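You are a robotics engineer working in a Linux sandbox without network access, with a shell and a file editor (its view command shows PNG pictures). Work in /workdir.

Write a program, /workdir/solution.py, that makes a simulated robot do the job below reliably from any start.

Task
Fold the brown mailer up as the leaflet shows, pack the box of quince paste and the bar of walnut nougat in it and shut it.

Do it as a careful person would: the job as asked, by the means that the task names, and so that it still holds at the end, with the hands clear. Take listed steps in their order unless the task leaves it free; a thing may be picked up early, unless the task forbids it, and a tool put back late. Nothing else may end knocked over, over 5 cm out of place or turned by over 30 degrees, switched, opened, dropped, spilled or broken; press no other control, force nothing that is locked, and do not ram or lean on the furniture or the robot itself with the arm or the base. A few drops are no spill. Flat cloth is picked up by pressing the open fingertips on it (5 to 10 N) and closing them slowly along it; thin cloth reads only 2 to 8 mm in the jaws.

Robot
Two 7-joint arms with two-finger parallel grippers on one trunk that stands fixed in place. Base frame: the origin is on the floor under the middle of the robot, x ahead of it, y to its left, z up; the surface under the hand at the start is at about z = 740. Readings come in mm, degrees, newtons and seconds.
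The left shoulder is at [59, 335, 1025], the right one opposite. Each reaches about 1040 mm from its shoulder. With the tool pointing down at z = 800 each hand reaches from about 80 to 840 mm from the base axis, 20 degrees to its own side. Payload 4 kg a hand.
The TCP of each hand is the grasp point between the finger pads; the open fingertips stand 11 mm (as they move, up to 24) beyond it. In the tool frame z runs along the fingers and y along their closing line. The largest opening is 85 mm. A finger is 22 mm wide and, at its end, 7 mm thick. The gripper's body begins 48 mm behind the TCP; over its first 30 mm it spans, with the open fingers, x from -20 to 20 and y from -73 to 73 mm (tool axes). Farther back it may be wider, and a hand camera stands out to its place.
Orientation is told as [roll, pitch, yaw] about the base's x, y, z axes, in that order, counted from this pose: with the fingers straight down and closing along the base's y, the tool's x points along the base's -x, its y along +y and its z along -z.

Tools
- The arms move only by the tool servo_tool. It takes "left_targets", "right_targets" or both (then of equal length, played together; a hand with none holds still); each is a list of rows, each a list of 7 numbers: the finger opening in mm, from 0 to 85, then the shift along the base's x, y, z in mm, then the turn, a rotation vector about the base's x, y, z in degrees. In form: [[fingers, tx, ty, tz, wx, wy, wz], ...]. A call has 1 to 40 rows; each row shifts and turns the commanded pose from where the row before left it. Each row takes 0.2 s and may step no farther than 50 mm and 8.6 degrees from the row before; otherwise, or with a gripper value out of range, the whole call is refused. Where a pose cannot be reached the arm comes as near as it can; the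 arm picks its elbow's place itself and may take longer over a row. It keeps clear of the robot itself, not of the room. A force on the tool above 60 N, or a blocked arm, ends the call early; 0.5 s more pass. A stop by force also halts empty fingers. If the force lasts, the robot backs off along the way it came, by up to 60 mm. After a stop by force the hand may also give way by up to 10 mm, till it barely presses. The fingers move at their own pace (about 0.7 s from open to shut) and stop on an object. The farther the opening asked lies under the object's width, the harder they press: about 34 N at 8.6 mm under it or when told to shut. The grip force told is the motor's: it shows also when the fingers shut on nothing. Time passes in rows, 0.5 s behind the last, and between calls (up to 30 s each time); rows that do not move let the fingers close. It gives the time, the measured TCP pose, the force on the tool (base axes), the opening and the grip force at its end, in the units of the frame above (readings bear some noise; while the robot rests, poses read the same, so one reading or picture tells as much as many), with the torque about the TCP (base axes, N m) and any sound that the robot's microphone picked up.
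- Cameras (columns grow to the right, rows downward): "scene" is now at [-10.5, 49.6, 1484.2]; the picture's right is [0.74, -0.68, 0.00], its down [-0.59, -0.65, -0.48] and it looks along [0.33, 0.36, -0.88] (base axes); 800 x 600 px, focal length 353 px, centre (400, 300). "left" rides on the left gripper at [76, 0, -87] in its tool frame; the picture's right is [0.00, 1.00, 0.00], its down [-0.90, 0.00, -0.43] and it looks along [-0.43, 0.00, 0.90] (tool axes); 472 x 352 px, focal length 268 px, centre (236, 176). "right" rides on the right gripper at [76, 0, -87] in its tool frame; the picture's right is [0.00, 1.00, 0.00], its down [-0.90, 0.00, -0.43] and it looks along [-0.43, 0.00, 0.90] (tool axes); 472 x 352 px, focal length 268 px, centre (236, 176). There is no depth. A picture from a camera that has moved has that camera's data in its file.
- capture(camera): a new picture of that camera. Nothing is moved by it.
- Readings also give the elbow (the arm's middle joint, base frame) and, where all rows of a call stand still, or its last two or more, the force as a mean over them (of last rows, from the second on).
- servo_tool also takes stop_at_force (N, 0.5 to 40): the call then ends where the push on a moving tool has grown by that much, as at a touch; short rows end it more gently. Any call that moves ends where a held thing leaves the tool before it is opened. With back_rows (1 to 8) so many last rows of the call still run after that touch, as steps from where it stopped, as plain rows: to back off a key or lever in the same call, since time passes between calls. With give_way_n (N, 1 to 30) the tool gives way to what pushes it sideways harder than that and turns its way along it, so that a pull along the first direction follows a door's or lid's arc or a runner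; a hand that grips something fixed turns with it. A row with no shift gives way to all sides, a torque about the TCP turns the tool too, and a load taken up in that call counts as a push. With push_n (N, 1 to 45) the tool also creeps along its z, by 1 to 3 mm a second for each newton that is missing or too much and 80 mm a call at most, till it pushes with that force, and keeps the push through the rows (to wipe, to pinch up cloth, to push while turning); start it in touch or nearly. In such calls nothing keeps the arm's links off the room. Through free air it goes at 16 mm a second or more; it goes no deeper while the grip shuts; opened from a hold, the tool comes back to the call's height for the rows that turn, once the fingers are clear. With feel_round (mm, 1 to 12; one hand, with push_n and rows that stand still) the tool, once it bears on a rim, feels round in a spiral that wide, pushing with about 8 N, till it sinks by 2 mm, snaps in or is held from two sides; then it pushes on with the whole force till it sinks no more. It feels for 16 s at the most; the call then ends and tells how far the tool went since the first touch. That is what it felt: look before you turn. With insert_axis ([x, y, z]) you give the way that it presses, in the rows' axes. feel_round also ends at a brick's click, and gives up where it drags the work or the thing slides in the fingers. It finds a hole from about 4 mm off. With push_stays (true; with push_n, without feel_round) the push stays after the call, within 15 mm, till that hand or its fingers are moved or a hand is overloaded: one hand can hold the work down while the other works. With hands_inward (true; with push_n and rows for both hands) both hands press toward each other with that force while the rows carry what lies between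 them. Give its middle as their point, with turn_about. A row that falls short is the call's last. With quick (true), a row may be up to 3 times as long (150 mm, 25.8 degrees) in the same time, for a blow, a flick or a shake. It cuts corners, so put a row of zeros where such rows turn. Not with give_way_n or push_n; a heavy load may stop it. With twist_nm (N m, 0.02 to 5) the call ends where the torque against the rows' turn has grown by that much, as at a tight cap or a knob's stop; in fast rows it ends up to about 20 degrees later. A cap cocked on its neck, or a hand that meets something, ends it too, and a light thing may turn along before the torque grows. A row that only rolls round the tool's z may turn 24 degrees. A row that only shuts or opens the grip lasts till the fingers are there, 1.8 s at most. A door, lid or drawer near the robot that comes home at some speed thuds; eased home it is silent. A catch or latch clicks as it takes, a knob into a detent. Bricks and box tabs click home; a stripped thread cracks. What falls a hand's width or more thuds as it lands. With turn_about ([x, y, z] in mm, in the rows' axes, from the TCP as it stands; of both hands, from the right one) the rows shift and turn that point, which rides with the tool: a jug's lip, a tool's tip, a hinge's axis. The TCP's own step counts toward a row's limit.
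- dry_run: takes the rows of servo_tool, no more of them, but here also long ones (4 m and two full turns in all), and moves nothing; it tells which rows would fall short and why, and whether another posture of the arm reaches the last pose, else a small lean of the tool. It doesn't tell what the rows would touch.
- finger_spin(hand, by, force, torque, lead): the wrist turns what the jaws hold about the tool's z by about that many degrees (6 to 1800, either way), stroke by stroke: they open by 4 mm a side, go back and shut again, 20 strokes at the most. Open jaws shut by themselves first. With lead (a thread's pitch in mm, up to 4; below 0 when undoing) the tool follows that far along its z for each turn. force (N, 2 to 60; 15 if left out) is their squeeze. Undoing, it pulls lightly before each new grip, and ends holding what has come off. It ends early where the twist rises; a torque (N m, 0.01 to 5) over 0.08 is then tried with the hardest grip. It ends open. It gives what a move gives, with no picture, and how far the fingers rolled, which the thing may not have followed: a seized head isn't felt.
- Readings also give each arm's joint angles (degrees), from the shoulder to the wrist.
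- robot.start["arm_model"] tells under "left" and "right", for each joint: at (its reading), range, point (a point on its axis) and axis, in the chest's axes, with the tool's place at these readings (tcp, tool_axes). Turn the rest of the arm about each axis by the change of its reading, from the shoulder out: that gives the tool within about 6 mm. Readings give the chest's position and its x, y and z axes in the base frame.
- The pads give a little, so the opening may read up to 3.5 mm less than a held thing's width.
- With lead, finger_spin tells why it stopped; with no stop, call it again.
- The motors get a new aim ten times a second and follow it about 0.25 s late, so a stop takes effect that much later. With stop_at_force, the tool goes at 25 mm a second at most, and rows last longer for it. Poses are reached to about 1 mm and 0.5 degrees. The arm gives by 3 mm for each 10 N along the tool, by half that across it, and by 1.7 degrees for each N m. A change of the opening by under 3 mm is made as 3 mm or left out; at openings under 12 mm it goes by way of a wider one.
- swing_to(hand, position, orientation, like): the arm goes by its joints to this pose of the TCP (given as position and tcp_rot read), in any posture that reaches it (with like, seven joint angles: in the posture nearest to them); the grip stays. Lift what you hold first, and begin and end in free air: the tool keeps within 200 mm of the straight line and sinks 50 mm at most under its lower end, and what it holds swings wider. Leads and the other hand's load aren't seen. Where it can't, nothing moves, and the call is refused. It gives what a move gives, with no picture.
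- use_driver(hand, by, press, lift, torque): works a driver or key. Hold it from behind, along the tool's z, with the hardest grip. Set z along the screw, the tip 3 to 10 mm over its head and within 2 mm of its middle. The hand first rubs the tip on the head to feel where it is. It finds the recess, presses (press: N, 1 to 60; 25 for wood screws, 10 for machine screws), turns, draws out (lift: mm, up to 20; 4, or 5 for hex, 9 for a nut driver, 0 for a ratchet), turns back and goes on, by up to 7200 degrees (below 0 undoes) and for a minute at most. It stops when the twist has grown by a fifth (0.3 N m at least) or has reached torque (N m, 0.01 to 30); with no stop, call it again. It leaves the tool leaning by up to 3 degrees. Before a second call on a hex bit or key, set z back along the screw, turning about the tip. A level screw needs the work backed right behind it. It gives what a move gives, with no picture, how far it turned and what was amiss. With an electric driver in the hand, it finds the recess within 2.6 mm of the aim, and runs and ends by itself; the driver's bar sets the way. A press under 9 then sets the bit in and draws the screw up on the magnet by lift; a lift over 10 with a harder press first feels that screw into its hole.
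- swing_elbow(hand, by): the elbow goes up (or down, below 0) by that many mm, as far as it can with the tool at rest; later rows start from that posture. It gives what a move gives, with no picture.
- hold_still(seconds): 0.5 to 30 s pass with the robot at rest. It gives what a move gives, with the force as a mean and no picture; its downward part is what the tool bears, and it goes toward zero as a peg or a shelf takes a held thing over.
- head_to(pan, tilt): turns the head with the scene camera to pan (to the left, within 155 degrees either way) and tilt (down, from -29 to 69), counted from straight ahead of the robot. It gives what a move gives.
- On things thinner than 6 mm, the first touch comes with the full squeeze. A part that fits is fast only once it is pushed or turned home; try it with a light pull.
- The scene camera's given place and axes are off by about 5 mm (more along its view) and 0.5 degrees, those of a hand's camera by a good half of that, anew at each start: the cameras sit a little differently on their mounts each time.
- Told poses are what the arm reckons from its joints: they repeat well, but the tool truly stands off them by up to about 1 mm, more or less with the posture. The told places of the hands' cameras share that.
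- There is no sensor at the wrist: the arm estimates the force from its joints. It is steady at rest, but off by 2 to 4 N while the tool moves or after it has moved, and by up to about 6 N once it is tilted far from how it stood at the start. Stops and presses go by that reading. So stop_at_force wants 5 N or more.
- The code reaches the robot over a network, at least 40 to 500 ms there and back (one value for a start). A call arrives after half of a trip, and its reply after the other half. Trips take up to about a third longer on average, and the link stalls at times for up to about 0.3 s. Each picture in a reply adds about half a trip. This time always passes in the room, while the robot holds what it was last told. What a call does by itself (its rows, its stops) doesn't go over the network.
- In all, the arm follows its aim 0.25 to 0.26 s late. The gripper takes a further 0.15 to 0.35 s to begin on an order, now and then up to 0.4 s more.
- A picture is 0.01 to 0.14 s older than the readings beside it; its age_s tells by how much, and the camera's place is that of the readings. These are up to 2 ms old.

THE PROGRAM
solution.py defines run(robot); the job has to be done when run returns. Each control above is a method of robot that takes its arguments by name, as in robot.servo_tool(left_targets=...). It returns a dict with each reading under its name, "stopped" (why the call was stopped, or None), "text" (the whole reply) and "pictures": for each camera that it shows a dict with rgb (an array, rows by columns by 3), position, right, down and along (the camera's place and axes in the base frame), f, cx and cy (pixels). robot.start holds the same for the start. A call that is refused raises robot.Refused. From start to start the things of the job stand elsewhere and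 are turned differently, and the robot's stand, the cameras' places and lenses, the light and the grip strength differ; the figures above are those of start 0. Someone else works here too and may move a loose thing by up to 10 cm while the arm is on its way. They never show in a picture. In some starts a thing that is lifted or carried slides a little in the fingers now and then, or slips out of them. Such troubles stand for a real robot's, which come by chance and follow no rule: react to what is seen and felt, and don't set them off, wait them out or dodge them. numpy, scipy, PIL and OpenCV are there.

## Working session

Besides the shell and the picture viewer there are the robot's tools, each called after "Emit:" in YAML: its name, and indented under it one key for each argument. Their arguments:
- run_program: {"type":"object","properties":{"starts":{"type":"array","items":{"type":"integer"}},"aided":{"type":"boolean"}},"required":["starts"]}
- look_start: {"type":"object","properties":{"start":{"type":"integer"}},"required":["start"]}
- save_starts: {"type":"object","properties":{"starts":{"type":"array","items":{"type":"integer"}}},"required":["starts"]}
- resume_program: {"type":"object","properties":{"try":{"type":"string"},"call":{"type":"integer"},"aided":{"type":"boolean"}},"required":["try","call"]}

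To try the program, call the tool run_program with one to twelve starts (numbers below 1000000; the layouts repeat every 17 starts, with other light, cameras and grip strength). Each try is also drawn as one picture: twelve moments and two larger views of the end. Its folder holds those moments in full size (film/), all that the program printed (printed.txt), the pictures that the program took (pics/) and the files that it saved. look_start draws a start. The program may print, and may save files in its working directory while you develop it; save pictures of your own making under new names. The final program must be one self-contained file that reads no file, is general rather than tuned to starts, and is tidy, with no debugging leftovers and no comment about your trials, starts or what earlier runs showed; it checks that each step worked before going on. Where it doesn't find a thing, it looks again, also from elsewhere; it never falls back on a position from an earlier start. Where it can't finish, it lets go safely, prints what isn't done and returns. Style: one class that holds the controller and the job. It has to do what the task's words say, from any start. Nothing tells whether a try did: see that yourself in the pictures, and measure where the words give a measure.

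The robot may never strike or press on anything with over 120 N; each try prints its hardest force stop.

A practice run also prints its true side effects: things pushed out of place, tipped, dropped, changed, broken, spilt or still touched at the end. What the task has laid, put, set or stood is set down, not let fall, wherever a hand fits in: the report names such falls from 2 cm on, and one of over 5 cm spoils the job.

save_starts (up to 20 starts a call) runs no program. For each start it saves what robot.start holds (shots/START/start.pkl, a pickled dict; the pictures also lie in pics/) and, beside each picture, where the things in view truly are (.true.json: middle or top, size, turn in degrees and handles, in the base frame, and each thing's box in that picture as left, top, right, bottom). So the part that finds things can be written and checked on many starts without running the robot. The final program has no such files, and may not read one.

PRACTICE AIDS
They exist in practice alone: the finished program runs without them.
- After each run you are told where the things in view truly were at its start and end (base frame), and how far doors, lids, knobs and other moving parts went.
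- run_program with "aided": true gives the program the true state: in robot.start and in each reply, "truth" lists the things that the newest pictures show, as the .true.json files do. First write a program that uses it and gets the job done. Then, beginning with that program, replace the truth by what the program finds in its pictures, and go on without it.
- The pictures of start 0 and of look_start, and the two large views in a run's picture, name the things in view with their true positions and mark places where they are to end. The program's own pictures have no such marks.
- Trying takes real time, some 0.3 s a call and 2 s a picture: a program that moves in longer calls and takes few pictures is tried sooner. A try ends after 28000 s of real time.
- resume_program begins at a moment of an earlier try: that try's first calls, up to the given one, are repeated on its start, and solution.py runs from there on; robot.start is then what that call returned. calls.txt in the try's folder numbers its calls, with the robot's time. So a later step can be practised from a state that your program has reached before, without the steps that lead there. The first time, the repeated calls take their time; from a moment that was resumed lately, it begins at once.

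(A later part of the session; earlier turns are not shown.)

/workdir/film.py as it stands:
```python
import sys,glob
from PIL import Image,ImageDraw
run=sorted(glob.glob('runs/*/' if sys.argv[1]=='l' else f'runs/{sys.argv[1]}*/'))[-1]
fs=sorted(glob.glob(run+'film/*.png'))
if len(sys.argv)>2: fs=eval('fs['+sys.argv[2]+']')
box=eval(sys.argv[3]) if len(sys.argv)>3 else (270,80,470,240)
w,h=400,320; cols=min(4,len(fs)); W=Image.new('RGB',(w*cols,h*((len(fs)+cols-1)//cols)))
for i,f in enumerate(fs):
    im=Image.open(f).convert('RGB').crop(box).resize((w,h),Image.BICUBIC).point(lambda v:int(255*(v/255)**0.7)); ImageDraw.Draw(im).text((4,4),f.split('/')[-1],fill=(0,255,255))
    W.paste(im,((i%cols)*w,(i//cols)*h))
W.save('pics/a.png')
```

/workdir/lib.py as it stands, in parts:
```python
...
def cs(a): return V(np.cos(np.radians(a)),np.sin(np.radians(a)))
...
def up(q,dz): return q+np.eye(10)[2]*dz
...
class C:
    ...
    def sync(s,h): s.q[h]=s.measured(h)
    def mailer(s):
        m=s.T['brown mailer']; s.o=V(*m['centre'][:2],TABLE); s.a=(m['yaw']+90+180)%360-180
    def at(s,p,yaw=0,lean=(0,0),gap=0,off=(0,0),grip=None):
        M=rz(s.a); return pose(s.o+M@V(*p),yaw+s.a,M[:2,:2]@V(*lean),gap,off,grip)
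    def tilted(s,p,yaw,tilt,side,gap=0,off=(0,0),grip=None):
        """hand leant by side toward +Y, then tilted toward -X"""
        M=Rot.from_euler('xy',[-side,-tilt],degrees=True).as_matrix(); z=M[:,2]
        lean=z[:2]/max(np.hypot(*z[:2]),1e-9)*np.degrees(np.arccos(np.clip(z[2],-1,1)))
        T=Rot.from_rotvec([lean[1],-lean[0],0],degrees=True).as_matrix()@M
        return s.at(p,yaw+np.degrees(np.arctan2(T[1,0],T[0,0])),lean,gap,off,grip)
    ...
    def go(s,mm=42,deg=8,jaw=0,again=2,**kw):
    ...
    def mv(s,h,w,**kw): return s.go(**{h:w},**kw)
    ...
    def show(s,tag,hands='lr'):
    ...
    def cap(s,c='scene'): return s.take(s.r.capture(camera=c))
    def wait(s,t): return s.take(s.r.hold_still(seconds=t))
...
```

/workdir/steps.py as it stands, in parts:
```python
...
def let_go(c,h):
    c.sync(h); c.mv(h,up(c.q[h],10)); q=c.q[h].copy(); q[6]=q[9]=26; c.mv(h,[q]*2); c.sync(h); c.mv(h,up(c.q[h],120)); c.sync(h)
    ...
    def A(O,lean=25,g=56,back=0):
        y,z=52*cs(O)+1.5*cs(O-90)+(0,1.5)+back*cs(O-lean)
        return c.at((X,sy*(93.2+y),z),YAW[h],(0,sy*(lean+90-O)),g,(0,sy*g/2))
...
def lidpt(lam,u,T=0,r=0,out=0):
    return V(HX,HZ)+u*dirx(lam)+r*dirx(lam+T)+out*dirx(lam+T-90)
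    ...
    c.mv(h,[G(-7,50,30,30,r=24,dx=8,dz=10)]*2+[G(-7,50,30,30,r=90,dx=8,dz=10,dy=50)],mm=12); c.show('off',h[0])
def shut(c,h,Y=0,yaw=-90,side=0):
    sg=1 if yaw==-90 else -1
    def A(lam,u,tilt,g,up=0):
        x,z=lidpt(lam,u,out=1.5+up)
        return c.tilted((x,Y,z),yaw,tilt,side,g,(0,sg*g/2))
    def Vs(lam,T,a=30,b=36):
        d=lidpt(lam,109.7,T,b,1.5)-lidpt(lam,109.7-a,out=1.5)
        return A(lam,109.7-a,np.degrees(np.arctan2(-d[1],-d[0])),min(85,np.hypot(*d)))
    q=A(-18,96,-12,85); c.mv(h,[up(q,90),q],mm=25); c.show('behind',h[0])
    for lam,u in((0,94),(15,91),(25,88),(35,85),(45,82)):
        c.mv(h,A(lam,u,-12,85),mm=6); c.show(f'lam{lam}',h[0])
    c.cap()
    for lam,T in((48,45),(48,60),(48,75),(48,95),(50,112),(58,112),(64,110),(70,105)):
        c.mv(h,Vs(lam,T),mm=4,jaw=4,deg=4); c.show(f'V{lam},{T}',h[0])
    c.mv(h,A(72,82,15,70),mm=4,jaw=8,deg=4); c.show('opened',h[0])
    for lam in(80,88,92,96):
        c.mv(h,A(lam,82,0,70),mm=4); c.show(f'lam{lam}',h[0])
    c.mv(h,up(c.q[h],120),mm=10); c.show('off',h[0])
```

Emit:
resume_program:
  try: "063_start0"
  call: 247
  aided: true

```text
start 0: the program ran to its end; ended at 567 s after 11 calls; force stops 0; side effects: gift tray was pushed out of place; gift left side is still touched; gift left inner is still touched; gift front is still touched; picture: runs/065_start0/film.png
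truly, at the start (base frame, mm): brown mailer middle [446.0, 617.0, 741.0], turned -103.0 degrees; box of quince paste middle [530.0, 228.0, 753.0], turned 169.0 degrees; brown mailer inside top [450.0, 616.0, 743.0], turned -103.0 degrees; bar of walnut nougat middle [407.0, 239.0, 753.0], turned 180.0 degrees; brown mailer back wall middle [533.0, 596.0, 741.0], turned to -0.0 degrees (shut 90.0, open 0.0); brown mailer right back ear middle [505.0, 485.0, 741.0], turned to 0.0 degrees (shut 90.0, open 0.0); brown mailer right outer wall middle [417.0, 494.0, 741.0], turned to -0.0 degrees (shut 90.0, open 0.0); brown mailer lid middle [618.0, 577.0, 741.0], turned to -0.0 degrees (shut 90.0, open 0.0); brown mailer right wall top middle [409.0, 459.0, 741.0], turned to 0.0 degrees (shut 90.0, open 0.0); brown mailer right lid wing middle [594.0, 473.0, 741.0], turned to 0.0 degrees (shut 90.0, open 0.0); brown mailer front wall middle [360.0, 637.0, 741.0], turned to 0.0 degrees (shut 90.0, open 0.0); brown mailer left back ear middle [558.0, 709.0, 741.0], turned to 0.0 degrees (shut 90.0, open 0.0); brown mailer right front ear middle [335.0, 525.0, 741.0], turned to -0.0 degrees (shut 90.0, open 0.0); brown mailer right inner wall middle [401.0, 425.0, 741.0], turned to 0.0 degrees (shut 90.0, open 0.0); brown mailer left outer wall middle [475.0, 739.0, 741.0], turned to -0.0 degrees (shut 90.0, open 0.0); brown mailer left lid wing middle [642.0, 680.0, 741.0], turned to 0.0 degrees (shut 90.0, open 0.0)
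truly, at the end (base frame, mm): brown mailer middle [432.0, 173.0, 742.0], turned -90.0 degrees; box of quince paste middle [780.0, 204.0, 753.0], turned -96.0 degrees; brown mailer inside top [436.0, 173.0, 743.0], turned -90.0 degrees; bar of walnut nougat middle [780.0, 80.0, 753.0], turned -85.0 degrees; brown mailer left front ear middle [399.0, 263.0, 773.0], turned to 89.6 degrees (shut 90.0, open 0.0); brown mailer left wall top middle [431.0, 263.0, 806.0], turned to 92.0 degrees (shut 90.0, open 0.0); brown mailer left inner wall middle [431.0, 260.0, 774.0], turned to 88.5 degrees (shut 90.0, open 0.0); brown mailer left outer wall middle [431.0, 267.0, 774.0], turned to 90.1 degrees (shut 90.0, open 0.0); brown mailer front wall middle [375.0, 173.0, 774.0], turned to 88.9 degrees (shut 90.0, open 0.0); brown mailer left lid wing middle [475.0, 265.0, 865.0], turned to 66.4 degrees (shut 90.0, open 0.0); brown mailer tuck flap middle [488.0, 174.0, 936.0], turned to 51.4 degrees (shut 90.0, open 0.0); brown mailer back wall middle [488.0, 174.0, 774.0], turned to 90.0 degrees (shut 90.0, open 0.0); brown mailer right lid wing middle [477.0, 82.0, 865.0], turned to 66.5 degrees (shut 90.0, open 0.0); brown mailer lid middle [498.0, 174.0, 861.0], turned to -10.0 degrees (shut 90.0, open 0.0); brown mailer right inner wall middle [432.0, 87.0, 775.0], turned to 89.7 degrees (shut 90.0, open 0.0); brown mailer right wall top middle [432.0, 83.0, 807.0], turned to 89.7 degrees (shut 90.0, open 0.0)
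truly, parts that move: brown mailer back wall turns from 90 (shut) to 0 (open) degrees: -0 at the start, -0 to 90.4 on the way, 90 at the end; brown mailer right back ear turns from 90 (shut) to 0 (open) degrees: 0 at the start, 0 to 0 on the way, 0 at the end; brown mailer right outer wall turns from 90 (shut) to 0 (open) degrees: -0 at the start, -0 to 89.6 on the way, 89.6 at the end; brown mailer lid turns from 90 (shut) to 0 (open) degrees: -0 at the start, -14.9 to -0 on the way, -10 at the end; brown mailer right wall top turns from 90 (shut) to 0 (open) degrees: 0 at the start, 0 to 89.7 on the way, 89.7 at the end; brown mailer right lid wing turns from 90 (shut) to 0 (open) degrees: 0 at the start, 0 to 66.8 on the way, 66.5 at the end; brown mailer front wall turns from 90 (shut) to 0 (open) degrees: 0 at the start, 0 to 89.3 on the way, 88.9 at the end; brown mailer left back ear turns from 90 (shut) to 0 (open) degrees: 0 at the start, 0 to 0 on the way, 0 at the end
[2] around | r(109.7,-14.4,200.2) F(-0.0,-2.1,-2.3) g70.0/0.1 | m[0, 0, 2] y-1 t0 B=90 L=-11 J[34, 39, -1, 79, -39, 49, 80]sw1
[3] grip | r(59.7,-14.8,200.3) F(0.7,-1.4,-0.7) g3.1/28.1 | m[0, 0, 2] y-1 t0 B=90
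[4] T20 | r(56.4,-14.6,199.5) F(-3.8,2.4,0.1) g3.1/28.5 | m[0, 0, 1] y0 t0 B=90 L=-3 T=19
[5] T40 | r(57.0,-14.7,196.6) F(-3.3,1.1,0.0) g3.1/28.7 | m[1, 0, 2] y0 t0 B=90 L=-7 T=40
[6] T60 | r(56.5,-14.8,191.3) F(0.1,-1.2,1.2) g3.1/28.7 | m[1, 0, 2] y0 t0 B=90 L=-9 T=60
[7] T80 | r(56.5,-14.5,184.5) F(-2.3,-0.6,1.4) g2.7/29.0 | m[1, 0, 2] y0 t0 B=90 L=-11 T=80 J[42, 46, -22, 126, -25, -69, 96]sw17
[8] T100 | r(61.5,-14.6,175.8) F(-1.3,-0.7,-0.7) g2.7/28.2 | m[1, 0, 1] y0 t0 B=90 L=-15 T=100 J[49, 59, -15, 125, -21, -94, 98]sw15
[9] back | r(57.8,-14.9,194.2) F(-0.0,-1.0,1.8) g2.7/29.2 | m[1, -1, 2] y-1 t0 B=90 L=-9 T=52
[10] off | r(19.4,-65.2,252.1) F(0.6,0.2,-0.6) g29.9/0.0 | m[1, -1, 2] y-1 t0 B=90 L=-10 T=51
[11] end | l(-32.5,89.5,26.8) F(-3.8,4.4,30.8) g9.5/34.0 | r(19.4,-65.2,252.1) F(0.6,0.2,-0.6) g29.9/0.0 | m[1, -1, 2] y-1 t0 B=90 L=-10 T=51 J[-6, 31, -27, 137, 84, 18, 82]sw15[28, 19, -28, 124, -39, -20, 97]sw10
calls 11
```

```bash
cd /workdir && python - <<'EOF'
s=open('steps.py').read()
i=s.index('    q=A(-18,96,-12,85)')
s=s[:i]+'''    q=A(-18,98,-8,85); c.mv(h,[up(q,70),q],mm=25); c.show('behind',h[0])
    for lam,u,t in((0,96,-8),(15,92,-8),(25,88,-12),(35,84,-18),(48,80,-25)):
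        c.mv(h,A(lam,u,t,85),mm=6); c.show(f'lam{lam}',h[0])
    c.cap(); c.mv(h,A(48,80,-25,62),jaw=8); c.show('over',h[0])
    for lam,T in((48,45),(48,60),(48,75),(48,95),(50,112),(58,112),(64,110),(70,105)):
        c.mv(h,Vs(lam,T),mm=4,jaw=4,deg=4); c.show(f'V{lam},{T}',h[0])
    c.mv(h,A(72,82,15,70),mm=4,jaw=8,deg=4); c.show('opened',h[0])
    for lam in(80,88,92,96):
        c.mv(h,A(lam,82,0,70),mm=4); c.show(f'lam{lam}',h[0])
    c.mv(h,up(c.q[h],120),mm=10); c.show('off',h[0])
'''
open('steps.py','w').write(s)
EOF
cat > ex/j3.py <<'EOF'
def job(robot):
    c=C(robot); c.mailer(); c.mute=('rfe','rbe','lfe','lbe','rO','rI','rT','lO','lI','lT','F','B'); c.feet=False
    let_go(c,L); q=c.q[L].copy(); q[:3]+=(60,200,60); c.mv(L,q); c.cap(); c.mailer(); print('calls',c.n-1)
    shut(c,R,side=-25); c.wait(3); c.cap(); c.cap(R); c.show('end','lrj'); print('calls',c.n-1)
EOF
./mk j3; tail -2 runs/065_start0/calls.txt
```

```text
257 566.4 s servo_tool
258 566.6 s capture
```

Emit:
resume_program:
  try: "065_start0"
  call: 258
  aided: true

```text
start 0: the program ran to its end; ended at 622 s after 31 calls; force stops 1, the hardest at 60 N; side effects: gift tray was pushed out of place; picture: runs/066_start0/film.png
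truly, at the start (base frame, mm): brown mailer middle [446.0, 617.0, 741.0], turned -103.0 degrees; box of quince paste middle [530.0, 228.0, 753.0], turned 169.0 degrees; brown mailer inside top [450.0, 616.0, 743.0], turned -103.0 degrees; bar of walnut nougat middle [407.0, 239.0, 753.0], turned 180.0 degrees; brown mailer back wall middle [533.0, 596.0, 741.0], turned to -0.0 degrees (shut 90.0, open 0.0); brown mailer right back ear middle [505.0, 485.0, 741.0], turned to 0.0 degrees (shut 90.0, open 0.0); brown mailer right outer wall middle [417.0, 494.0, 741.0], turned to -0.0 degrees (shut 90.0, open 0.0); brown mailer lid middle [618.0, 577.0, 741.0], turned to -0.0 degrees (shut 90.0, open 0.0); brown mailer right wall top middle [409.0, 459.0, 741.0], turned to 0.0 degrees (shut 90.0, open 0.0); brown mailer right lid wing middle [594.0, 473.0, 741.0], turned to 0.0 degrees (shut 90.0, open 0.0); brown mailer front wall middle [360.0, 637.0, 741.0], turned to 0.0 degrees (shut 90.0, open 0.0); brown mailer left back ear middle [558.0, 709.0, 741.0], turned to 0.0 degrees (shut 90.0, open 0.0); brown mailer right front ear middle [335.0, 525.0, 741.0], turned to -0.0 degrees (shut 90.0, open 0.0); brown mailer right inner wall middle [401.0, 425.0, 741.0], turned to 0.0 degrees (shut 90.0, open 0.0); brown mailer left outer wall middle [475.0, 739.0, 741.0], turned to -0.0 degrees (shut 90.0, open 0.0); brown mailer left lid wing middle [642.0, 680.0, 741.0], turned to 0.0 degrees (shut 90.0, open 0.0)
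truly, at the end (base frame, mm): brown mailer middle [220.0, 161.0, 794.0], turned -93.0 degrees; box of quince paste middle [780.0, 204.0, 753.0], turned -96.0 degrees; brown mailer inside top [222.0, 161.0, 790.0], turned -93.0 degrees; brown mailer front wall middle [244.0, 159.0, 855.0], turned to 89.5 degrees (shut 90.0, open 0.0); brown mailer tuck flap middle [409.0, 151.0, 770.0], turned to 80.0 degrees (shut 90.0, open 0.0); brown mailer left wall top middle [289.0, 248.0, 805.0], turned to 89.4 degrees (shut 90.0, open 0.0); brown mailer left front ear middle [251.0, 249.0, 831.0], turned to 89.5 degrees (shut 90.0, open 0.0); brown mailer left lid wing middle [354.0, 246.0, 768.0], turned to 66.2 degrees (shut 90.0, open 0.0); brown mailer right wall top middle [280.0, 67.0, 803.0], turned to 89.6 degrees (shut 90.0, open 0.0); brown mailer lid middle [348.0, 155.0, 746.0], turned to -13.0 degrees (shut 90.0, open 0.0); brown mailer left inner wall middle [258.0, 246.0, 800.0], turned to 89.9 degrees (shut 90.0, open 0.0); brown mailer left outer wall middle [258.0, 253.0, 800.0], turned to 89.6 degrees (shut 90.0, open 0.0); brown mailer right lid wing middle [344.0, 63.0, 767.0], turned to 66.2 degrees (shut 90.0, open 0.0); brown mailer right inner wall middle [248.0, 73.0, 798.0], turned to 89.8 degrees (shut 90.0, open 0.0); brown mailer right outer wall middle [248.0, 66.0, 798.0], turned to 89.6 degrees (shut 90.0, open 0.0); brown mailer back wall middle [261.0, 159.0, 744.0], turned to 90.8 degrees (shut 90.0, open 0.0)
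truly, parts that move: brown mailer back wall turns from 90 (shut) to 0 (open) degrees: -0 at the start, -0 to 91.2 on the way, 90.8 at the end; brown mailer right back ear turns from 90 (shut) to 0 (open) degrees: 0 at the start, 0 to 0 on the way, 0 at the end; brown mailer right outer wall turns from 90 (shut) to 0 (open) degrees: -0 at the start, -0 to 89.6 on the way, 89.6 at the end; brown mailer lid turns from 90 (shut) to 0 (open) degrees: -0 at the start, -21.4 to 0.4 on the way, -13 at the end; brown mailer right wall top turns from 90 (shut) to 0 (open) degrees: 0 at the start, 0 to 89.7 on the way, 89.6 at the end; brown mailer right lid wing turns from 90 (shut) to 0 (open) degrees: 0 at the start, 0 to 66.8 on the way, 66.2 at the end; brown mailer front wall turns from 90 (shut) to 0 (open) degrees: 0 at the start, 0 to 89.5 on the way, 89.5 at the end; brown mailer left back ear turns from 90 (shut) to 0 (open) degrees: 0 at the start, 0 to 0 on the way, 0 at the end
66 T=53
[8] lam15 | r(34.3,-0.5,156.8) F(-0.4,-0.6,0.3) g85.3/0.3 | m[-24, -1, 2] y1 t0 lW=66 rW=66 T=54
[9] lam25 | r(20.6,-0.4,147.1) F(0.7,0.8,-0.5) g85.3/0.4 | m[-34, -2, 2] y1 t0 lW=66 rW=66 T=56
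[10] lam35 | r(11.9,-0.2,140.4) F(1.8,-1.1,2.2) g85.7/1.0 | m[-44, -2, 1] y2 t0 lW=66 rW=66 T=56
[11] lam48 | r(2.8,0.9,129.6) F(1.0,0.0,8.3) g85.7/1.3 | m[-63, -4, 1] y7 t0 lW=66 L=-8 rW=66 T=71
[13] over | r(0.3,-0.4,124.4) F(2.7,-0.8,3.2) g71.1/22.2 | m[-74, -8, 2] y5 t0 lW=66 L=-18 rW=66 T=91
[14] V48,45 | r(0.2,0.7,125.4) F(1.6,0.3,6.0) g68.3/17.1 | m[-79, -6, 1] y3 t0 lW=66 L=-18 rW=66 T=98
[15] V48,60 | r(0.1,-0.1,124.9) F(0.6,-0.3,5.1) g67.3/23.9 | m[-82, -6, 2] y2 t0 lW=66 L=-18 rW=66 T=106
[16] V48,75 | r(0.3,0.5,124.7) F(1.6,0.0,4.3) g66.3/20.3 | m[-82, -5, 2] y2 t0 lW=66 L=-16 rW=66 T=113
[17] V48,95 | r(0.3,1.4,124.5) F(-1.4,1.7,3.8) g66.0/23.9 | m[-83, -5, 2] y2 t0 lW=66 L=-13 rW=66 T=123
[18] V50,112 | r(-1.0,1.5,125.4) F(-0.2,2.9,8.0) g65.3/19.7 | m[-84, -4, 2] y1 t0 lW=66 L=-9 rW=66 T=132
[19] V58,112 | r(-4.1,1.6,128.8) F(0.1,-3.5,25.6) g65.3/18.1 | m[-84, -4, 1] y1 t0 lW=66 L=-4 rW=66 T=136
[20] V64,110 | r(-6.8,1.6,131.0) F(-1.0,-6.4,40.2) g65.3/19.5 | m[-84, -4, 2] y1 t0 lW=66 rW=66 T=138
!! stopped in row 3 (right hand): the force on the tool passed its limit at 60 N (the readings are from after the stop); the commanded pose is now the measured one []
[21] V70,105 | r(-6.5,1.2,133.5) F(-1.4,-2.4,3.9) g63.9/16.3 | m[-86, -3, 2] y1 t0 lW=66 rW=66 T=140 STOP
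!! stopped in row 11 (right hand): the arm was blocked; the commanded pose is now the measured one []
[22] opened | r(-2.7,3.2,136.4) F(0.4,-0.4,6.2) g73.4/4.0 | m[-87, -2, 1] y2 t0 lW=66 L=-8 rW=66 T=108 STOP
(left the tool)
[24] lam80 | r(-23.8,0.1,80.5) F(0.4,-0.5,-0.8) g70.0/0.1 | m[-211, -13, 54] y-3 t81 lW=66 L=-13 rW=66 T=80
[25] lam88 | r(-25.7,0.2,68.8) F(-0.5,0.1,-0.2) g70.0/0.1 | m[-211, -13, 54] y-3 t81 lW=66 L=-13 rW=66 T=80
[26] lam92 | r(-25.3,0.3,63.8) F(-0.8,-0.4,-0.5) g70.0/0.0 | m[-211, -13, 54] y-3 t81 lW=66 L=-13 rW=66 T=80
[27] lam96 | r(-25.0,0.7,57.4) F(0.5,0.6,0.6) g70.0/0.5 | m[-211, -13, 54] y-3 t81 lW=66 L=-13 rW=66 T=80
[28] off | r(-25.3,0.1,178.4) F(-1.7,-1.0,-0.1) g70.0/0.1 | m[-211, -13, 54] y-3 t81 lW=66 L=-13 rW=66 T=80
[31] end | l(26.6,289.6,208.0) F(-0.6,1.7,0.8) g26.5/0.0 | r(-25.3,-0.1,178.0) F(-1.7,-1.0,-0.1) g70.0/0.0 | m[-211, -13, 54] y-3 t81 lW=66 L=-13 rW=66 T=80 J[-75, 32, -78, 108, 38, 57, 163]sw38[46, 31, -5, 92, -22, 39, 55]sw4
calls 31
```

```bash
cd /workdir && python - <<'EOF'
s=open('steps.py').read()
i=s.index('def shut(')
s=s[:i]+'''def stop(c,x=-58.5,dz=0): return c.at((x,0,42+dz),0,(-32,0),70,(-11,0))
def shut(c,h=L,Y=20,yaw=-90,side=15):
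    sg=1 if yaw==-90 else -1
    def A(lam,u,tilt,g,up=0):
        x,z=lidpt(lam,u,out=1.5+up)
        return c.tilted((x,Y,z),yaw,tilt,side,g,(0,sg*g/2))
    def Vs(lam,T,a=30,b=36):
        d=lidpt(lam,109.7,T,b,1.5)-lidpt(lam,109.7-a,out=1.5)
        return A(lam,109.7-a,np.degrees(np.arctan2(-d[1],-d[0])),min(85,np.hypot(*d)))
    q=A(-18,96,-8,85); c.mv(h,[up(q,90),q],mm=25); c.show('behind',h[0])
    for lam,u,t in((0,93,-8),(15,90,-10),(25,88,-14),(35,85,-20)):
        c.mv(h,A(lam,u,t,85),mm=6); c.show(f'lam{lam}','lr')
    c.go(right=stop(c,-100,-10),left=A(46,82,-25,85),mm=6); c.show('lam46',h[0])
    c.mv(R,up(stop(c,-130),30)); c.mv(R,c.at((-100,-200,200),0))
    c.cap(); print('calls',c.n-1)
    c.mv(h,A(48,80,-25,62),jaw=8); c.show('over',h[0])
    for lam,T in((48,45),(48,60),(48,75),(48,95),(50,112),(58,112),(64,110),(70,105)):
        c.mv(h,Vs(lam,T),mm=4,jaw=4,deg=4,stop_at_force=20); c.show(f'V{lam},{T}',h[0])
    c.mv(h,A(72,82,15,70),mm=4,jaw=8,deg=4,stop_at_force=20); c.show('opened',h[0])
    for lam in(80,88,92,96):
        c.mv(h,A(lam,82,0,70),mm=4,stop_at_force=20); c.show(f'lam{lam}',h[0])
    c.mv(h,up(c.q[h],120),mm=10); c.show('off',h[0])
'''
open('steps.py','w').write(s)
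EOF
cat > ex/j3.py <<'EOF'
def job(robot):
    c=C(robot); c.mailer(); c.mute=('rfe','rbe','lfe','lbe','rO','rI','rT','lO','lI','lT','F','B'); c.feet=False
    c.q[L][6]=10; c.q[L][9]=0; c.sync(L); c.mv(L,up(c.q[L],10)); c.sync(L)
    q=c.q[L].copy(); q[:2]+=(70,70); c.mv(L,q,mm=15)
    let_go(c,L); c.cap(); c.mailer(); c.mv(L,c.at((0,150,280),-270)); c.mv(L,c.at((40,100,280),-90))
    c.mv(R,c.at((-120,-150,220),0)); c.mv(R,[stop(c,-90,60),stop(c,-70),stop(c)],mm=20); c.cap(); c.show('stop','rj'); print('calls',c.n-1)
    shut(c); c.wait(3); c.cap(); c.cap(L); c.show('end','l'); print('calls',c.n-1)
EOF
./mk j3
```

```text
(no output)
```

Emit:
resume_program:
  try: "065_start0"
  call: 258
  aided: true

```text
start 0: the program ran to its end; ended at 643 s after 42 calls; force stops 0; side effects: gift tray was pushed out of place; picture: runs/067_start0/film.png
truly, at the start (base frame, mm): brown mailer middle [446.0, 617.0, 741.0], turned -103.0 degrees; box of quince paste middle [530.0, 228.0, 753.0], turned 169.0 degrees; brown mailer inside top [450.0, 616.0, 743.0], turned -103.0 degrees; bar of walnut nougat middle [407.0, 239.0, 753.0], turned 180.0 degrees; brown mailer back wall middle [533.0, 596.0, 741.0], turned to -0.0 degrees (shut 90.0, open 0.0); brown mailer right back ear middle [505.0, 485.0, 741.0], turned to 0.0 degrees (shut 90.0, open 0.0); brown mailer right outer wall middle [417.0, 494.0, 741.0], turned to -0.0 degrees (shut 90.0, open 0.0); brown mailer lid middle [618.0, 577.0, 741.0], turned to -0.0 degrees (shut 90.0, open 0.0); brown mailer right wall top middle [409.0, 459.0, 741.0], turned to 0.0 degrees (shut 90.0, open 0.0); brown mailer right lid wing middle [594.0, 473.0, 741.0], turned to 0.0 degrees (shut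 90.0, open 0.0); brown mailer front wall middle [360.0, 637.0, 741.0], turned to 0.0 degrees (shut 90.0, open 0.0); brown mailer left back ear middle [558.0, 709.0, 741.0], turned to 0.0 degrees (shut 90.0, open 0.0); brown mailer right front ear middle [335.0, 525.0, 741.0], turned to -0.0 degrees (shut 90.0, open 0.0); brown mailer right inner wall middle [401.0, 425.0, 741.0], turned to 0.0 degrees (shut 90.0, open 0.0); brown mailer left outer wall middle [475.0, 739.0, 741.0], turned to -0.0 degrees (shut 90.0, open 0.0); brown mailer left lid wing middle [642.0, 680.0, 741.0], turned to 0.0 degrees (shut 90.0, open 0.0)
truly, at the end (base frame, mm): brown mailer middle [297.0, 232.0, 798.0], turned -84.0 degrees; box of quince paste middle [780.0, 204.0, 753.0], turned -96.0 degrees; brown mailer inside top [299.0, 232.0, 794.0], turned -84.0 degrees; bar of walnut nougat middle [780.0, 80.0, 753.0], turned -85.0 degrees; brown mailer front wall middle [330.0, 235.0, 854.0], turned to 90.6 degrees (shut 90.0, open 0.0); brown mailer tuck flap middle [475.0, 250.0, 771.0], turned to 82.4 degrees (shut 90.0, open 0.0); brown mailer left front ear middle [319.0, 325.0, 829.0], turned to 89.5 degrees (shut 90.0, open 0.0); brown mailer left wall top middle [353.0, 328.0, 798.0], turned to 93.6 degrees (shut 90.0, open 0.0); brown mailer left lid wing middle [408.0, 336.0, 764.0], turned to 65.5 degrees (shut 90.0, open 0.0); brown mailer left inner wall middle [321.0, 321.0, 798.0], turned to 85.8 degrees (shut 90.0, open 0.0); brown mailer left outer wall middle [321.0, 328.0, 798.0], turned to 89.6 degrees (shut 90.0, open 0.0); brown mailer right wall top middle [371.0, 149.0, 798.0], turned to 93.7 degrees (shut 90.0, open 0.0); brown mailer lid middle [417.0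, 244.0, 742.0], turned to 0.0 degrees (shut 90.0, open 0.0); brown mailer right outer wall middle [339.0, 142.0, 798.0], turned to 89.6 degrees (shut 90.0, open 0.0); brown mailer right inner wall middle [338.0, 149.0, 798.0], turned to 85.6 degrees (shut 90.0, open 0.0); brown mailer right lid wing middle [426.0, 152.0, 764.0], turned to 65.3 degrees (shut 90.0, open 0.0)
truly, parts that move: brown mailer back wall turns from 90 (shut) to 0 (open) degrees: -0 at the start, -0 to 91.2 on the way, 90.5 at the end; brown mailer right back ear turns from 90 (shut) to 0 (open) degrees: 0 at the start, 0 to 0 on the way, 0 at the end; brown mailer right outer wall turns from 90 (shut) to 0 (open) degrees: -0 at the start, -0 to 89.6 on the way, 89.6 at the end; brown mailer lid turns from 90 (shut) to 0 (open) degrees: -0 at the start, -14.3 to 21.2 on the way, 0 at the end; brown mailer right wall top turns from 90 (shut) to 0 (open) degrees: 0 at the start, 0 to 94.9 on the way, 93.7 at the end; brown mailer right lid wing turns from 90 (shut) to 0 (open) degrees: 0 at the start, 0 to 66.5 on the way, 65.3 at the end; brown mailer front wall turns from 90 (shut) to 0 (open) degrees: 0 at the start, 0 to 91.1 on the way, 90.6 at the end; brown mailer left back ear turns from 90 (shut) to 0 (open) degrees: 0 at the start, 0 to 0 on the way, 0 at the end
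) g84.7/0.1 | m[1, 0, 2] y0 t0 lW=66 L=-12 rW=66 T=55
[13] lam0 | l(58.3,20.1,159.5) F(0.9,1.6,1.6) g85.3/0.6 | r(-59.7,-0.6,42.0) F(-0.8,-0.7,-1.8) g70.4/0.0 | m[0, 0, 3] y0 t1 lW=66 L=-3 rW=66 T=52
[14] lam15 | l(35.1,20.1,153.2) F(1.9,2.3,1.8) g85.3/0.6 | r(-59.5,-0.6,42.2) F(-1.0,-0.8,-1.6) g70.4/0.0 | m[0, 0, 3] y0 t1 lW=66 L=11 rW=66 T=52
[15] lam25 | l(22.7,20.1,148.4) F(4.1,1.8,4.0) g85.3/2.1 | r(-60.0,-0.5,41.9) F(-1.8,-0.6,-1.7) g70.4/0.1 | m[-1, 0, 3] y1 t1 lW=66 L=19 rW=66 T=52
[16] lam35 | l(16.0,18.9,145.0) F(8.9,1.0,12.8) g86.4/3.8 | r(-62.9,-0.0,41.7) F(-5.7,-2.1,-1.3) g70.7/0.8 | m[-3, 0, 6] y0 t4 lW=66 L=21 rW=66 T=52
(left the tool)
[18] lam46 | l(4.4,19.4,133.6) F(2.2,2.1,18.0) g86.4/2.0 | m[-29, 0, 2] y1 t0 lW=66 L=18 rW=65 T=49
calls 21
[22] over | l(3.1,20.4,128.1) F(-1.4,2.0,4.3) g68.7/4.1 | m[-63, 1, 3] y0 t1 lW=66 L=-10 rW=65 T=93
(left the tool)
[24] V48,45 | l(-1.1,19.9,121.7) F(-1.1,0.6,3.4) g63.2/2.5 | m[-94, -1, 22] y0 t21 lW=66 L=6 rW=65 T=94
[25] V48,60 | l(0.4,20.0,120.9) F(0.6,1.5,2.5) g63.2/9.1 | m[-94, -1, 22] y0 t21 lW=66 L=7 rW=65 T=100
[26] V48,75 | l(0.2,20.4,121.1) F(-0.2,2.2,2.7) g63.2/25.4 | m[-97, -1, 14] y1 t12 lW=66 L=-4 rW=65 T=112
[27] V48,95 | l(-0.2,19.7,120.8) F(-0.1,1.1,2.5) g63.2/22.3 | m[-98, -2, 13] y1 t11 lW=66 L=-4 rW=65 T=123
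[28] V50,112 | l(-0.6,18.8,121.3) F(0.8,-0.4,7.6) g62.9/20.1 | m[-99, -2, 10] y0 t8 lW=66 L=-4 rW=65 T=133
[29] V58,112 | l(-1.8,19.0,122.1) F(0.2,0.3,4.5) g61.5/15.8 | m[-101, -2, 5] y1 t4 lW=66 L=-10 rW=65 T=142 STOP
[30] V64,110 | l(-1.2,19.3,123.1) F(0.0,0.5,5.8) g61.5/15.5 | m[-101, -2, 4] y1 t2 lW=66 L=-11 rW=65 T=144 STOP
[31] V70,105 | l(0.3,19.1,125.7) F(-0.2,0.9,3.5) g61.5/15.5 | m[-98, -2, 5] y1 t3 lW=66 L=-7 rW=65 T=143 STOP
[32] opened | l(7.7,20.5,135.6) F(-0.1,1.1,8.4) g61.2/8.1 | m[-98, -2, 6] y1 t5 lW=66 L=-5 rW=65 T=140 STOP
[33] lam80 | l(2.8,20.8,126.0) F(0.2,0.9,7.5) g74.5/7.4 | m[-99, -1, 4] y0 t2 lW=66 L=-14 rW=65 T=114 STOP
(left the tool)
(left the tool)
[36] lam88 | l(-24.4,20.6,70.9) F(0.3,1.7,0.6) g70.0/0.0 | m[-203, -11, 58] y5 t90 lW=66 rW=65 T=83
[37] lam92 | l(-25.0,21.0,65.6) F(1.0,1.3,1.7) g70.0/0.0 | m[-203, -11, 58] y5 t90 lW=66 rW=65 T=83
[38] lam96 | l(-23.2,21.3,61.6) F(1.0,1.7,4.2) g70.4/1.0 | m[-203, -11, 59] y5 t91 lW=66 rW=65 T=81
[39] off | l(-24.5,21.3,180.0) F(1.0,1.0,0.6) g70.0/0.0 | m[-205, -12, 58] y6 t90 lW=66 rW=65 T=82
[42] end | l(-24.7,21.0,179.5) F(1.0,1.0,0.6) g70.0/0.1 | m[-205, -12, 58] y6 t90 lW=66 rW=65 T=82
calls 42
```

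```bash
cd /workdir && ls runs/067_start0/film runs/067_start0/pics; python film.py l ":" "(390,190,590,350)"
```

```text
runs/067_start0/film:
00_566s.png
01_567s.png
02_567s.png
03_574s.png
04_591s.png
05_591s.png
06_608s.png
07_608s.png
08_642s.png
09_642s.png
10_642s.png
11_643s.png

runs/067_start0/pics:
319_scene.json
319_scene.png
325_scene.json
325_scene.png
330_scene.json
330_scene.png
340_scene.json
340_scene.png
361_scene.json
361_scene.png
362_left.json
362_left.png
```

View /workdir/pics/a.png

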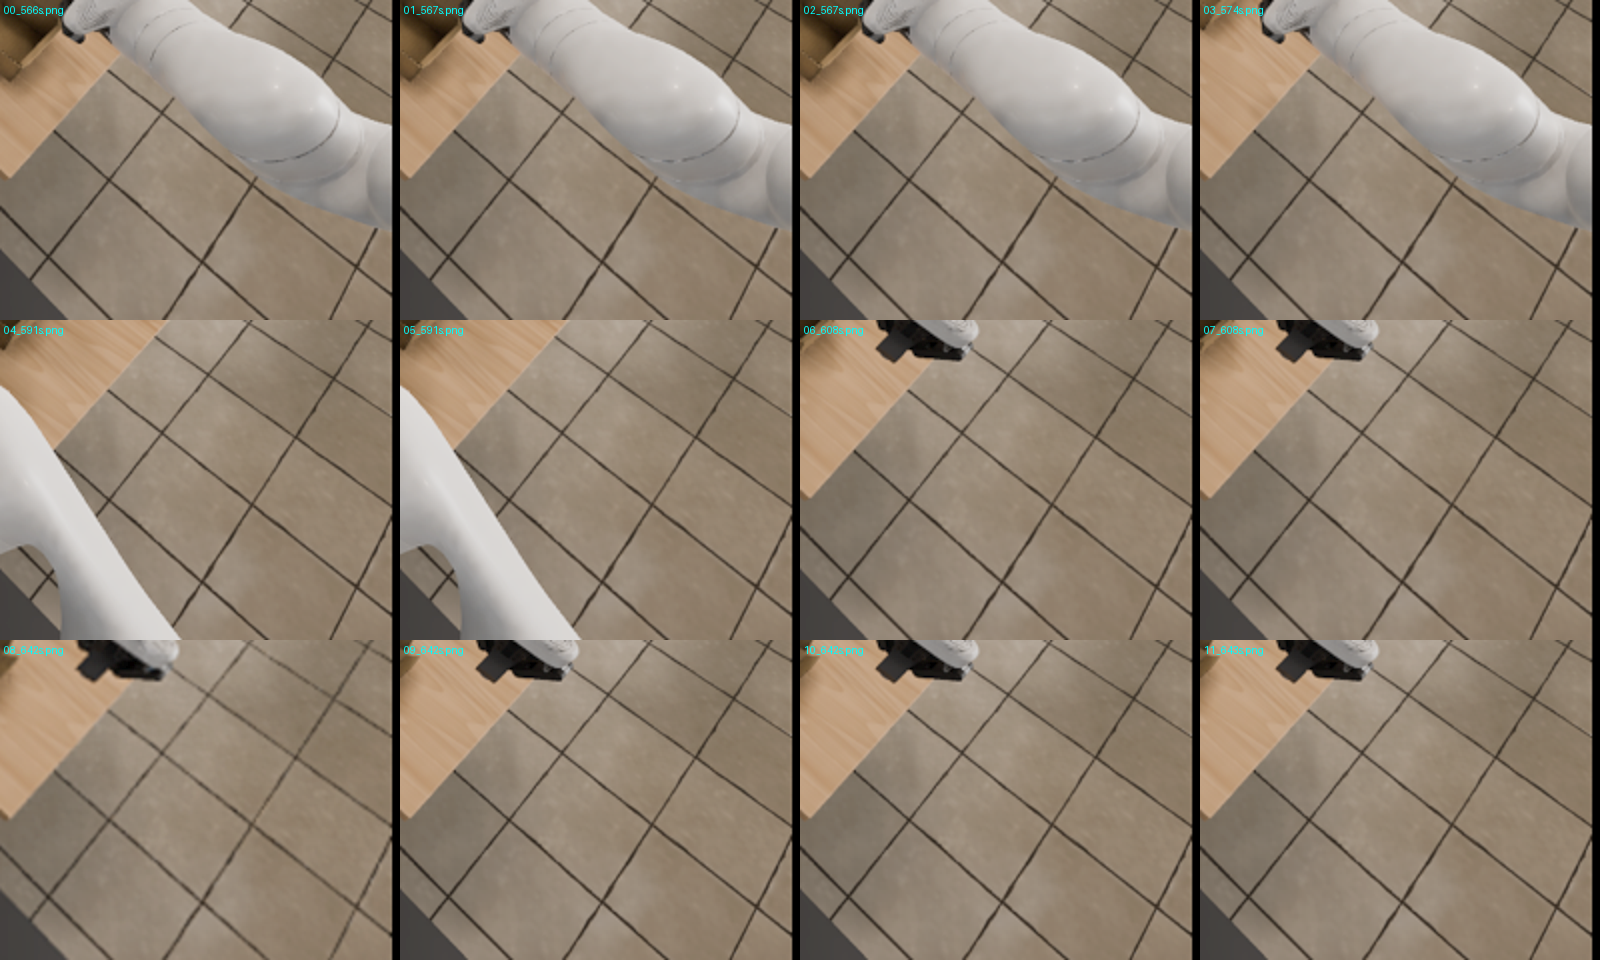

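```bash
cd /workdir && python - <<'EOF'
s=open('steps.py').read()
i=s.index('def stop(')
s=s[:i]+'''def squeeze(c,W0=66,u=82,w=30,to=52):
    def S(h,W,lam,out=0,dz=0):
        x,z=lidpt(lam,u,90,w*cs(W)[1])
        return c.tilted((x,SY[h]*(83.5+w*cs(W)[0]+out),z+dz),{L:-270,R:-90}[h],lam-20,SY[h]*45,0,(11,0))
    def both(ws,**k): c.go(**{h:[S(h,*w) for w in ws] for h in(L,R)},**k)
    both([(W0,-10,60,60),(W0,-10,14)]); c.show('beside')
    both([(W0,-10),(85,-10),(102,-10)],mm=4); c.show('squeezed')
    for lam in(10,30,40,to):
        both([(102,l) for l in(lam-15,lam-10,lam-5,lam) if lam<40 or l==lam],mm=6); c.show(f'lam{lam}')
    both([(88,to)],mm=4); c.show('eased')
    both([(88,to,25),(88,to,90,70)],mm=15); c.cap(); c.show('off')
def shut(c,h=L,Y=0,yaw=-90,side=0,l0=50):
    sg=1 if yaw==-90 else -1
    def A(lam,u,tilt,g,up=0):
        x,z=lidpt(lam,u,out=1.5+up)
        return c.tilted((x,Y,z),yaw,tilt,side,g,(0,sg*g/2))
    def Vs(lam,T,a=30,b=36):
        d=lidpt(lam,109.7,T,b,1.5)-lidpt(lam,109.7-a,out=1.5)
        return A(lam,109.7-a,np.degrees(np.arctan2(-d[1],-d[0])),min(85,np.hypot(*d)))
    q=Vs(l0,45); c.mv(h,[up(q,90),up(q,15)],mm=25); c.show('over',h[0])
    for lam,T in((l0,45),(l0,60),(l0,75),(l0,95),(l0,114),(58,114),(64,110),(70,105)):
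        c.mv(h,Vs(lam,T),mm=4,jaw=4,deg=4,stop_at_force=20); c.show(f'V{lam},{T}',h[0])
    c.mv(h,A(72,82,15,70),mm=4,jaw=8,deg=4,stop_at_force=20); c.show('opened',h[0])
    for lam in(80,88,92,96):
        c.mv(h,A(lam,82,0,70),mm=4,stop_at_force=20); c.show(f'lam{lam}',h[0])
    c.mv(h,up(c.q[h],120),mm=10); c.show('off',h[0])
'''
open('steps.py','w').write(s)
EOF
cat > ex/j3.py <<'EOF'
def job(robot):
    c=C(robot); c.mailer(); c.mute=('rfe','rbe','lfe','lbe','rO','rI','rT','lO','lI','lT','F','B'); c.feet=False
    c.q[L][6]=10; c.q[L][9]=0; c.sync(L); c.mv(L,up(c.q[L],10)); c.sync(L)
    q=c.q[L].copy(); q[:2]+=(70,70); c.mv(L,q,mm=15)
    let_go(c,L); c.cap(); c.mailer(); c.mv(L,c.at((-30,200,230),-270)); c.mv(R,c.at((0,-200,230),-90)); print('calls',c.n-1)
    squeeze(c); c.wait(3); c.cap(); c.show('end','lrj'); print('calls',c.n-1)
EOF
./mk j3
```

```text
(no output)
```

Emit:
resume_program:
  try: "065_start0"
  call: 258
  aided: true

```text
start 0: the program ran to its end; ended at 604 s after 19 calls; force stops 0; side effects: gift tray was pushed out of place; picture: runs/068_start0/film.png
truly, at the start (base frame, mm): brown mailer middle [446.0, 617.0, 741.0], turned -103.0 degrees; box of quince paste middle [530.0, 228.0, 753.0], turned 169.0 degrees; brown mailer inside top [450.0, 616.0, 743.0], turned -103.0 degrees; bar of walnut nougat middle [407.0, 239.0, 753.0], turned 180.0 degrees; brown mailer back wall middle [533.0, 596.0, 741.0], turned to -0.0 degrees (shut 90.0, open 0.0); brown mailer right back ear middle [505.0, 485.0, 741.0], turned to 0.0 degrees (shut 90.0, open 0.0); brown mailer right outer wall middle [417.0, 494.0, 741.0], turned to -0.0 degrees (shut 90.0, open 0.0); brown mailer lid middle [618.0, 577.0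, 741.0], turned to -0.0 degrees (shut 90.0, open 0.0); brown mailer right wall top middle [409.0, 459.0, 741.0], turned to 0.0 degrees (shut 90.0, open 0.0); brown mailer right lid wing middle [594.0, 473.0, 741.0], turned to 0.0 degrees (shut 90.0, open 0.0); brown mailer front wall middle [360.0, 637.0, 741.0], turned to 0.0 degrees (shut 90.0, open 0.0); brown mailer left back ear middle [558.0, 709.0, 741.0], turned to 0.0 degrees (shut 90.0, open 0.0); brown mailer right front ear middle [335.0, 525.0, 741.0], turned to -0.0 degrees (shut 90.0, open 0.0); brown mailer right inner wall middle [401.0, 425.0, 741.0], turned to 0.0 degrees (shut 90.0, open 0.0); brown mailer left outer wall middle [475.0, 739.0, 741.0], turned to -0.0 degrees (shut 90.0, open 0.0); brown mailer left lid wing middle [642.0, 680.0, 741.0], turned to 0.0 degrees (shut 90.0, open 0.0)
truly, at the end (base frame, mm): brown mailer middle [481.0, 248.0, 741.0], turned -90.0 degrees; box of quince paste middle [780.0, 204.0, 753.0], turned -96.0 degrees; brown mailer inside top [485.0, 248.0, 743.0], turned -90.0 degrees; bar of walnut nougat middle [780.0, 80.0, 753.0], turned -85.0 degrees; brown mailer left lid wing middle [527.0, 339.0, 865.0], turned to 66.8 degrees (shut 90.0, open 0.0); brown mailer right lid wing middle [526.0, 156.0, 865.0], turned to 66.9 degrees (shut 90.0, open 0.0); brown mailer left wall top middle [481.0, 338.0, 806.0], turned to 90.8 degrees (shut 90.0, open 0.0); brown mailer right wall top middle [480.0, 157.0, 807.0], turned to 89.7 degrees (shut 90.0, open 0.0); brown mailer left outer wall middle [481.0, 341.0, 774.0], turned to 89.6 degrees (shut 90.0, open 0.0); brown mailer left front ear middle [450.0, 338.0, 773.0], turned to 89.5 degrees (shut 90.0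, open 0.0); brown mailer left inner wall middle [481.0, 334.0, 774.0], turned to 88.6 degrees (shut 90.0, open 0.0); brown mailer right outer wall middle [480.0, 154.0, 774.0], turned to 89.6 degrees (shut 90.0, open 0.0); brown mailer left back ear middle [513.0, 338.0, 773.0], turned to 89.5 degrees (shut 90.0, open 0.0); brown mailer right inner wall middle [480.0, 161.0, 775.0], turned to 89.7 degrees (shut 90.0, open 0.0); brown mailer tuck flap middle [540.0, 247.0, 936.0], turned to 51.4 degrees (shut 90.0, open 0.0); brown mailer lid middle [548.0, 247.0, 860.0], turned to -11.3 degrees (shut 90.0, open 0.0)
truly, parts that move: brown mailer back wall turns from 90 (shut) to 0 (open) degrees: -0 at the start, -0 to 90.1 on the way, 90.1 at the end; brown mailer right back ear turns from 90 (shut) to 0 (open) degrees: 0 at the start, 0 to 0 on the way, 0 at the end; brown mailer right outer wall turns from 90 (shut) to 0 (open) degrees: -0 at the start, -0 to 89.6 on the way, 89.6 at the end; brown mailer lid turns from 90 (shut) to 0 (open) degrees: -0 at the start, -11.7 to -0 on the way, -11.3 at the end; brown mailer right wall top turns from 90 (shut) to 0 (open) degrees: 0 at the start, 0 to 89.7 on the way, 89.7 at the end; brown mailer right lid wing turns from 90 (shut) to 0 (open) degrees: 0 at the start, 0 to 102.4 on the way, 66.9 at the end; brown mailer front wall turns from 90 (shut) to 0 (open) degrees: 0 at the start, 0 to 89.3 on the way, 89.3 at the end; brown mailer left back ear turns from 90 (shut) to 0 (open) degrees: 0 at the start, 0 to 89.5 on the way, 89.5 at the end
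calls 8
[9] beside | l(44.9,109.8,151.9) F(-0.1,2.3,0.5) g0.0/25.2 | r(44.0,-110.1,151.3) F(-0.1,-1.6,-2.0) g0.0/27.6 | m[0, 0, 1] y0 t0 lW=66 L=-11 rW=66 T=51
[10] squeezed | l(43.7,77.7,152.2) F(-0.6,4.1,-0.2) g0.0/24.8 | r(42.0,-77.3,152.2) F(0.7,-1.9,-2.0) g0.0/27.2 | m[0, 0, 2] y0 t0 lW=101 L=-12 rW=102 T=51
[11] lam10 | l(14.7,78.5,142.6) F(-0.1,2.0,1.9) g0.0/24.4 | r(13.3,-77.2,141.8) F(-0.5,-1.2,-1.1) g0.0/26.8 | m[-15, 0, 2] y0 t0 lW=98 L=-8 rW=100 T=51
[12] lam30 | l(-8.6,78.2,122.9) F(0.8,1.4,2.2) g0.0/25.1 | r(-8.6,-77.7,123.4) F(-0.5,-0.8,-1.8) g0.0/27.4 | m[-24, 1, 2] y-1 t0 lW=98 L=-9 rW=97 T=51
[13] lam40 | l(-17.1,77.2,109.9) F(0.2,2.3,2.8) g0.0/24.3 | r(-17.4,-76.9,110.6) F(1.6,-1.4,-2.1) g0.0/27.3 | m[-22, 3, 2] y-1 t0 lW=72 L=-11 rW=84 T=51
[14] lam52 | l(-25.1,77.2,93.5) F(-0.8,1.2,1.4) g0.0/24.8 | r(-24.8,-77.7,94.0) F(-0.1,-0.8,-2.1) g0.0/27.4 | m[-21, 4, 1] y0 t0 lW=67 L=-11 rW=67
[15] eased | l(-25.1,85.2,93.2) F(0.0,0.4,2.5) g0.0/25.0 | r(-25.8,-84.4,93.0) F(-2.1,0.3,-1.2) g0.0/27.0 | m[-21, 4, 1] y0 t0 lW=67 L=-11 rW=67
[17] off | l(-25.3,175.0,162.9) F(-0.6,1.2,1.3) g0.0/24.2 | r(-25.7,-174.8,163.6) F(0.1,-2.0,0.6) g0.0/27.7 | m[-21, 4, 1] y0 t0 lW=67 L=-11 rW=67 T=51
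[19] end | l(-25.3,174.8,162.7) F(-0.6,1.2,1.3) g0.0/25.0 | r(-25.7,-174.7,163.2) F(0.2,-2.0,0.6) g0.0/27.8 | m[-21, 4, 1] y0 t0 lW=67 L=-11 rW=67 T=51 J[-86, 60, -66, 105, 0, 48, 138]sw54[74, 51, 72, 129, -119, 78, 167]sw-49
calls 19
```

```bash
cd /workdir && cat >> steps.py <<'EOF'
def pinch(c,W0=66,u=66,w=34,lam=-10,side=70):
    def S(h,W,back=10,out=0,dz=0,grip=None):
        d=w*cs(W)[1]-1.5*cs(W)[0]; g=d+1.5+back
        x,z=lidpt(lam,u,90,d)
        return c.tilted((x,SY[h]*(83.5+w*cs(W)[0]+out),z+dz),{L:-270,R:-90}[h],lam,SY[h]*side,g,(0,SY[h]*g/2),grip)
    def both(ws,**k): c.go(**{h:[S(h,*w) for w in ws] for h in(L,R)},**k)
    both([(W0,12,70,50),(W0,12,20)]); c.show('beside')
    both([(W0,12),(85,12),(102,10),(120,6)],mm=4,jaw=4); c.show('120')
    both([(140,2),(155,0)],mm=4,jaw=4); c.show('155')
    both([(172,0,0,0,0)]*3,mm=4,jaw=4); c.show('closed')
    both([(150,4),(120,10),(95,12),(80,12)],mm=8,jaw=6); c.show('eased')
    both([(80,12,70,50)],mm=15); c.cap(); c.show('off')
EOF
cat > ex/j3.py <<'EOF'
def job(robot):
    c=C(robot); c.mailer(); c.mute=('rfe','rbe','lfe','lbe','rO','rI','rT','lO','lI','lT','F','B'); c.feet=False
    print(c.q[L][3],c.q[R][3]); c.q[L][3]=-270; c.q[R][3]=-90; c.sync(L); c.sync(R)
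    pinch(c); c.wait(3); c.cap(); c.show('end','lrj'); print('calls',c.n-1)
EOF
./mk j3
```

```text
(no output)
```

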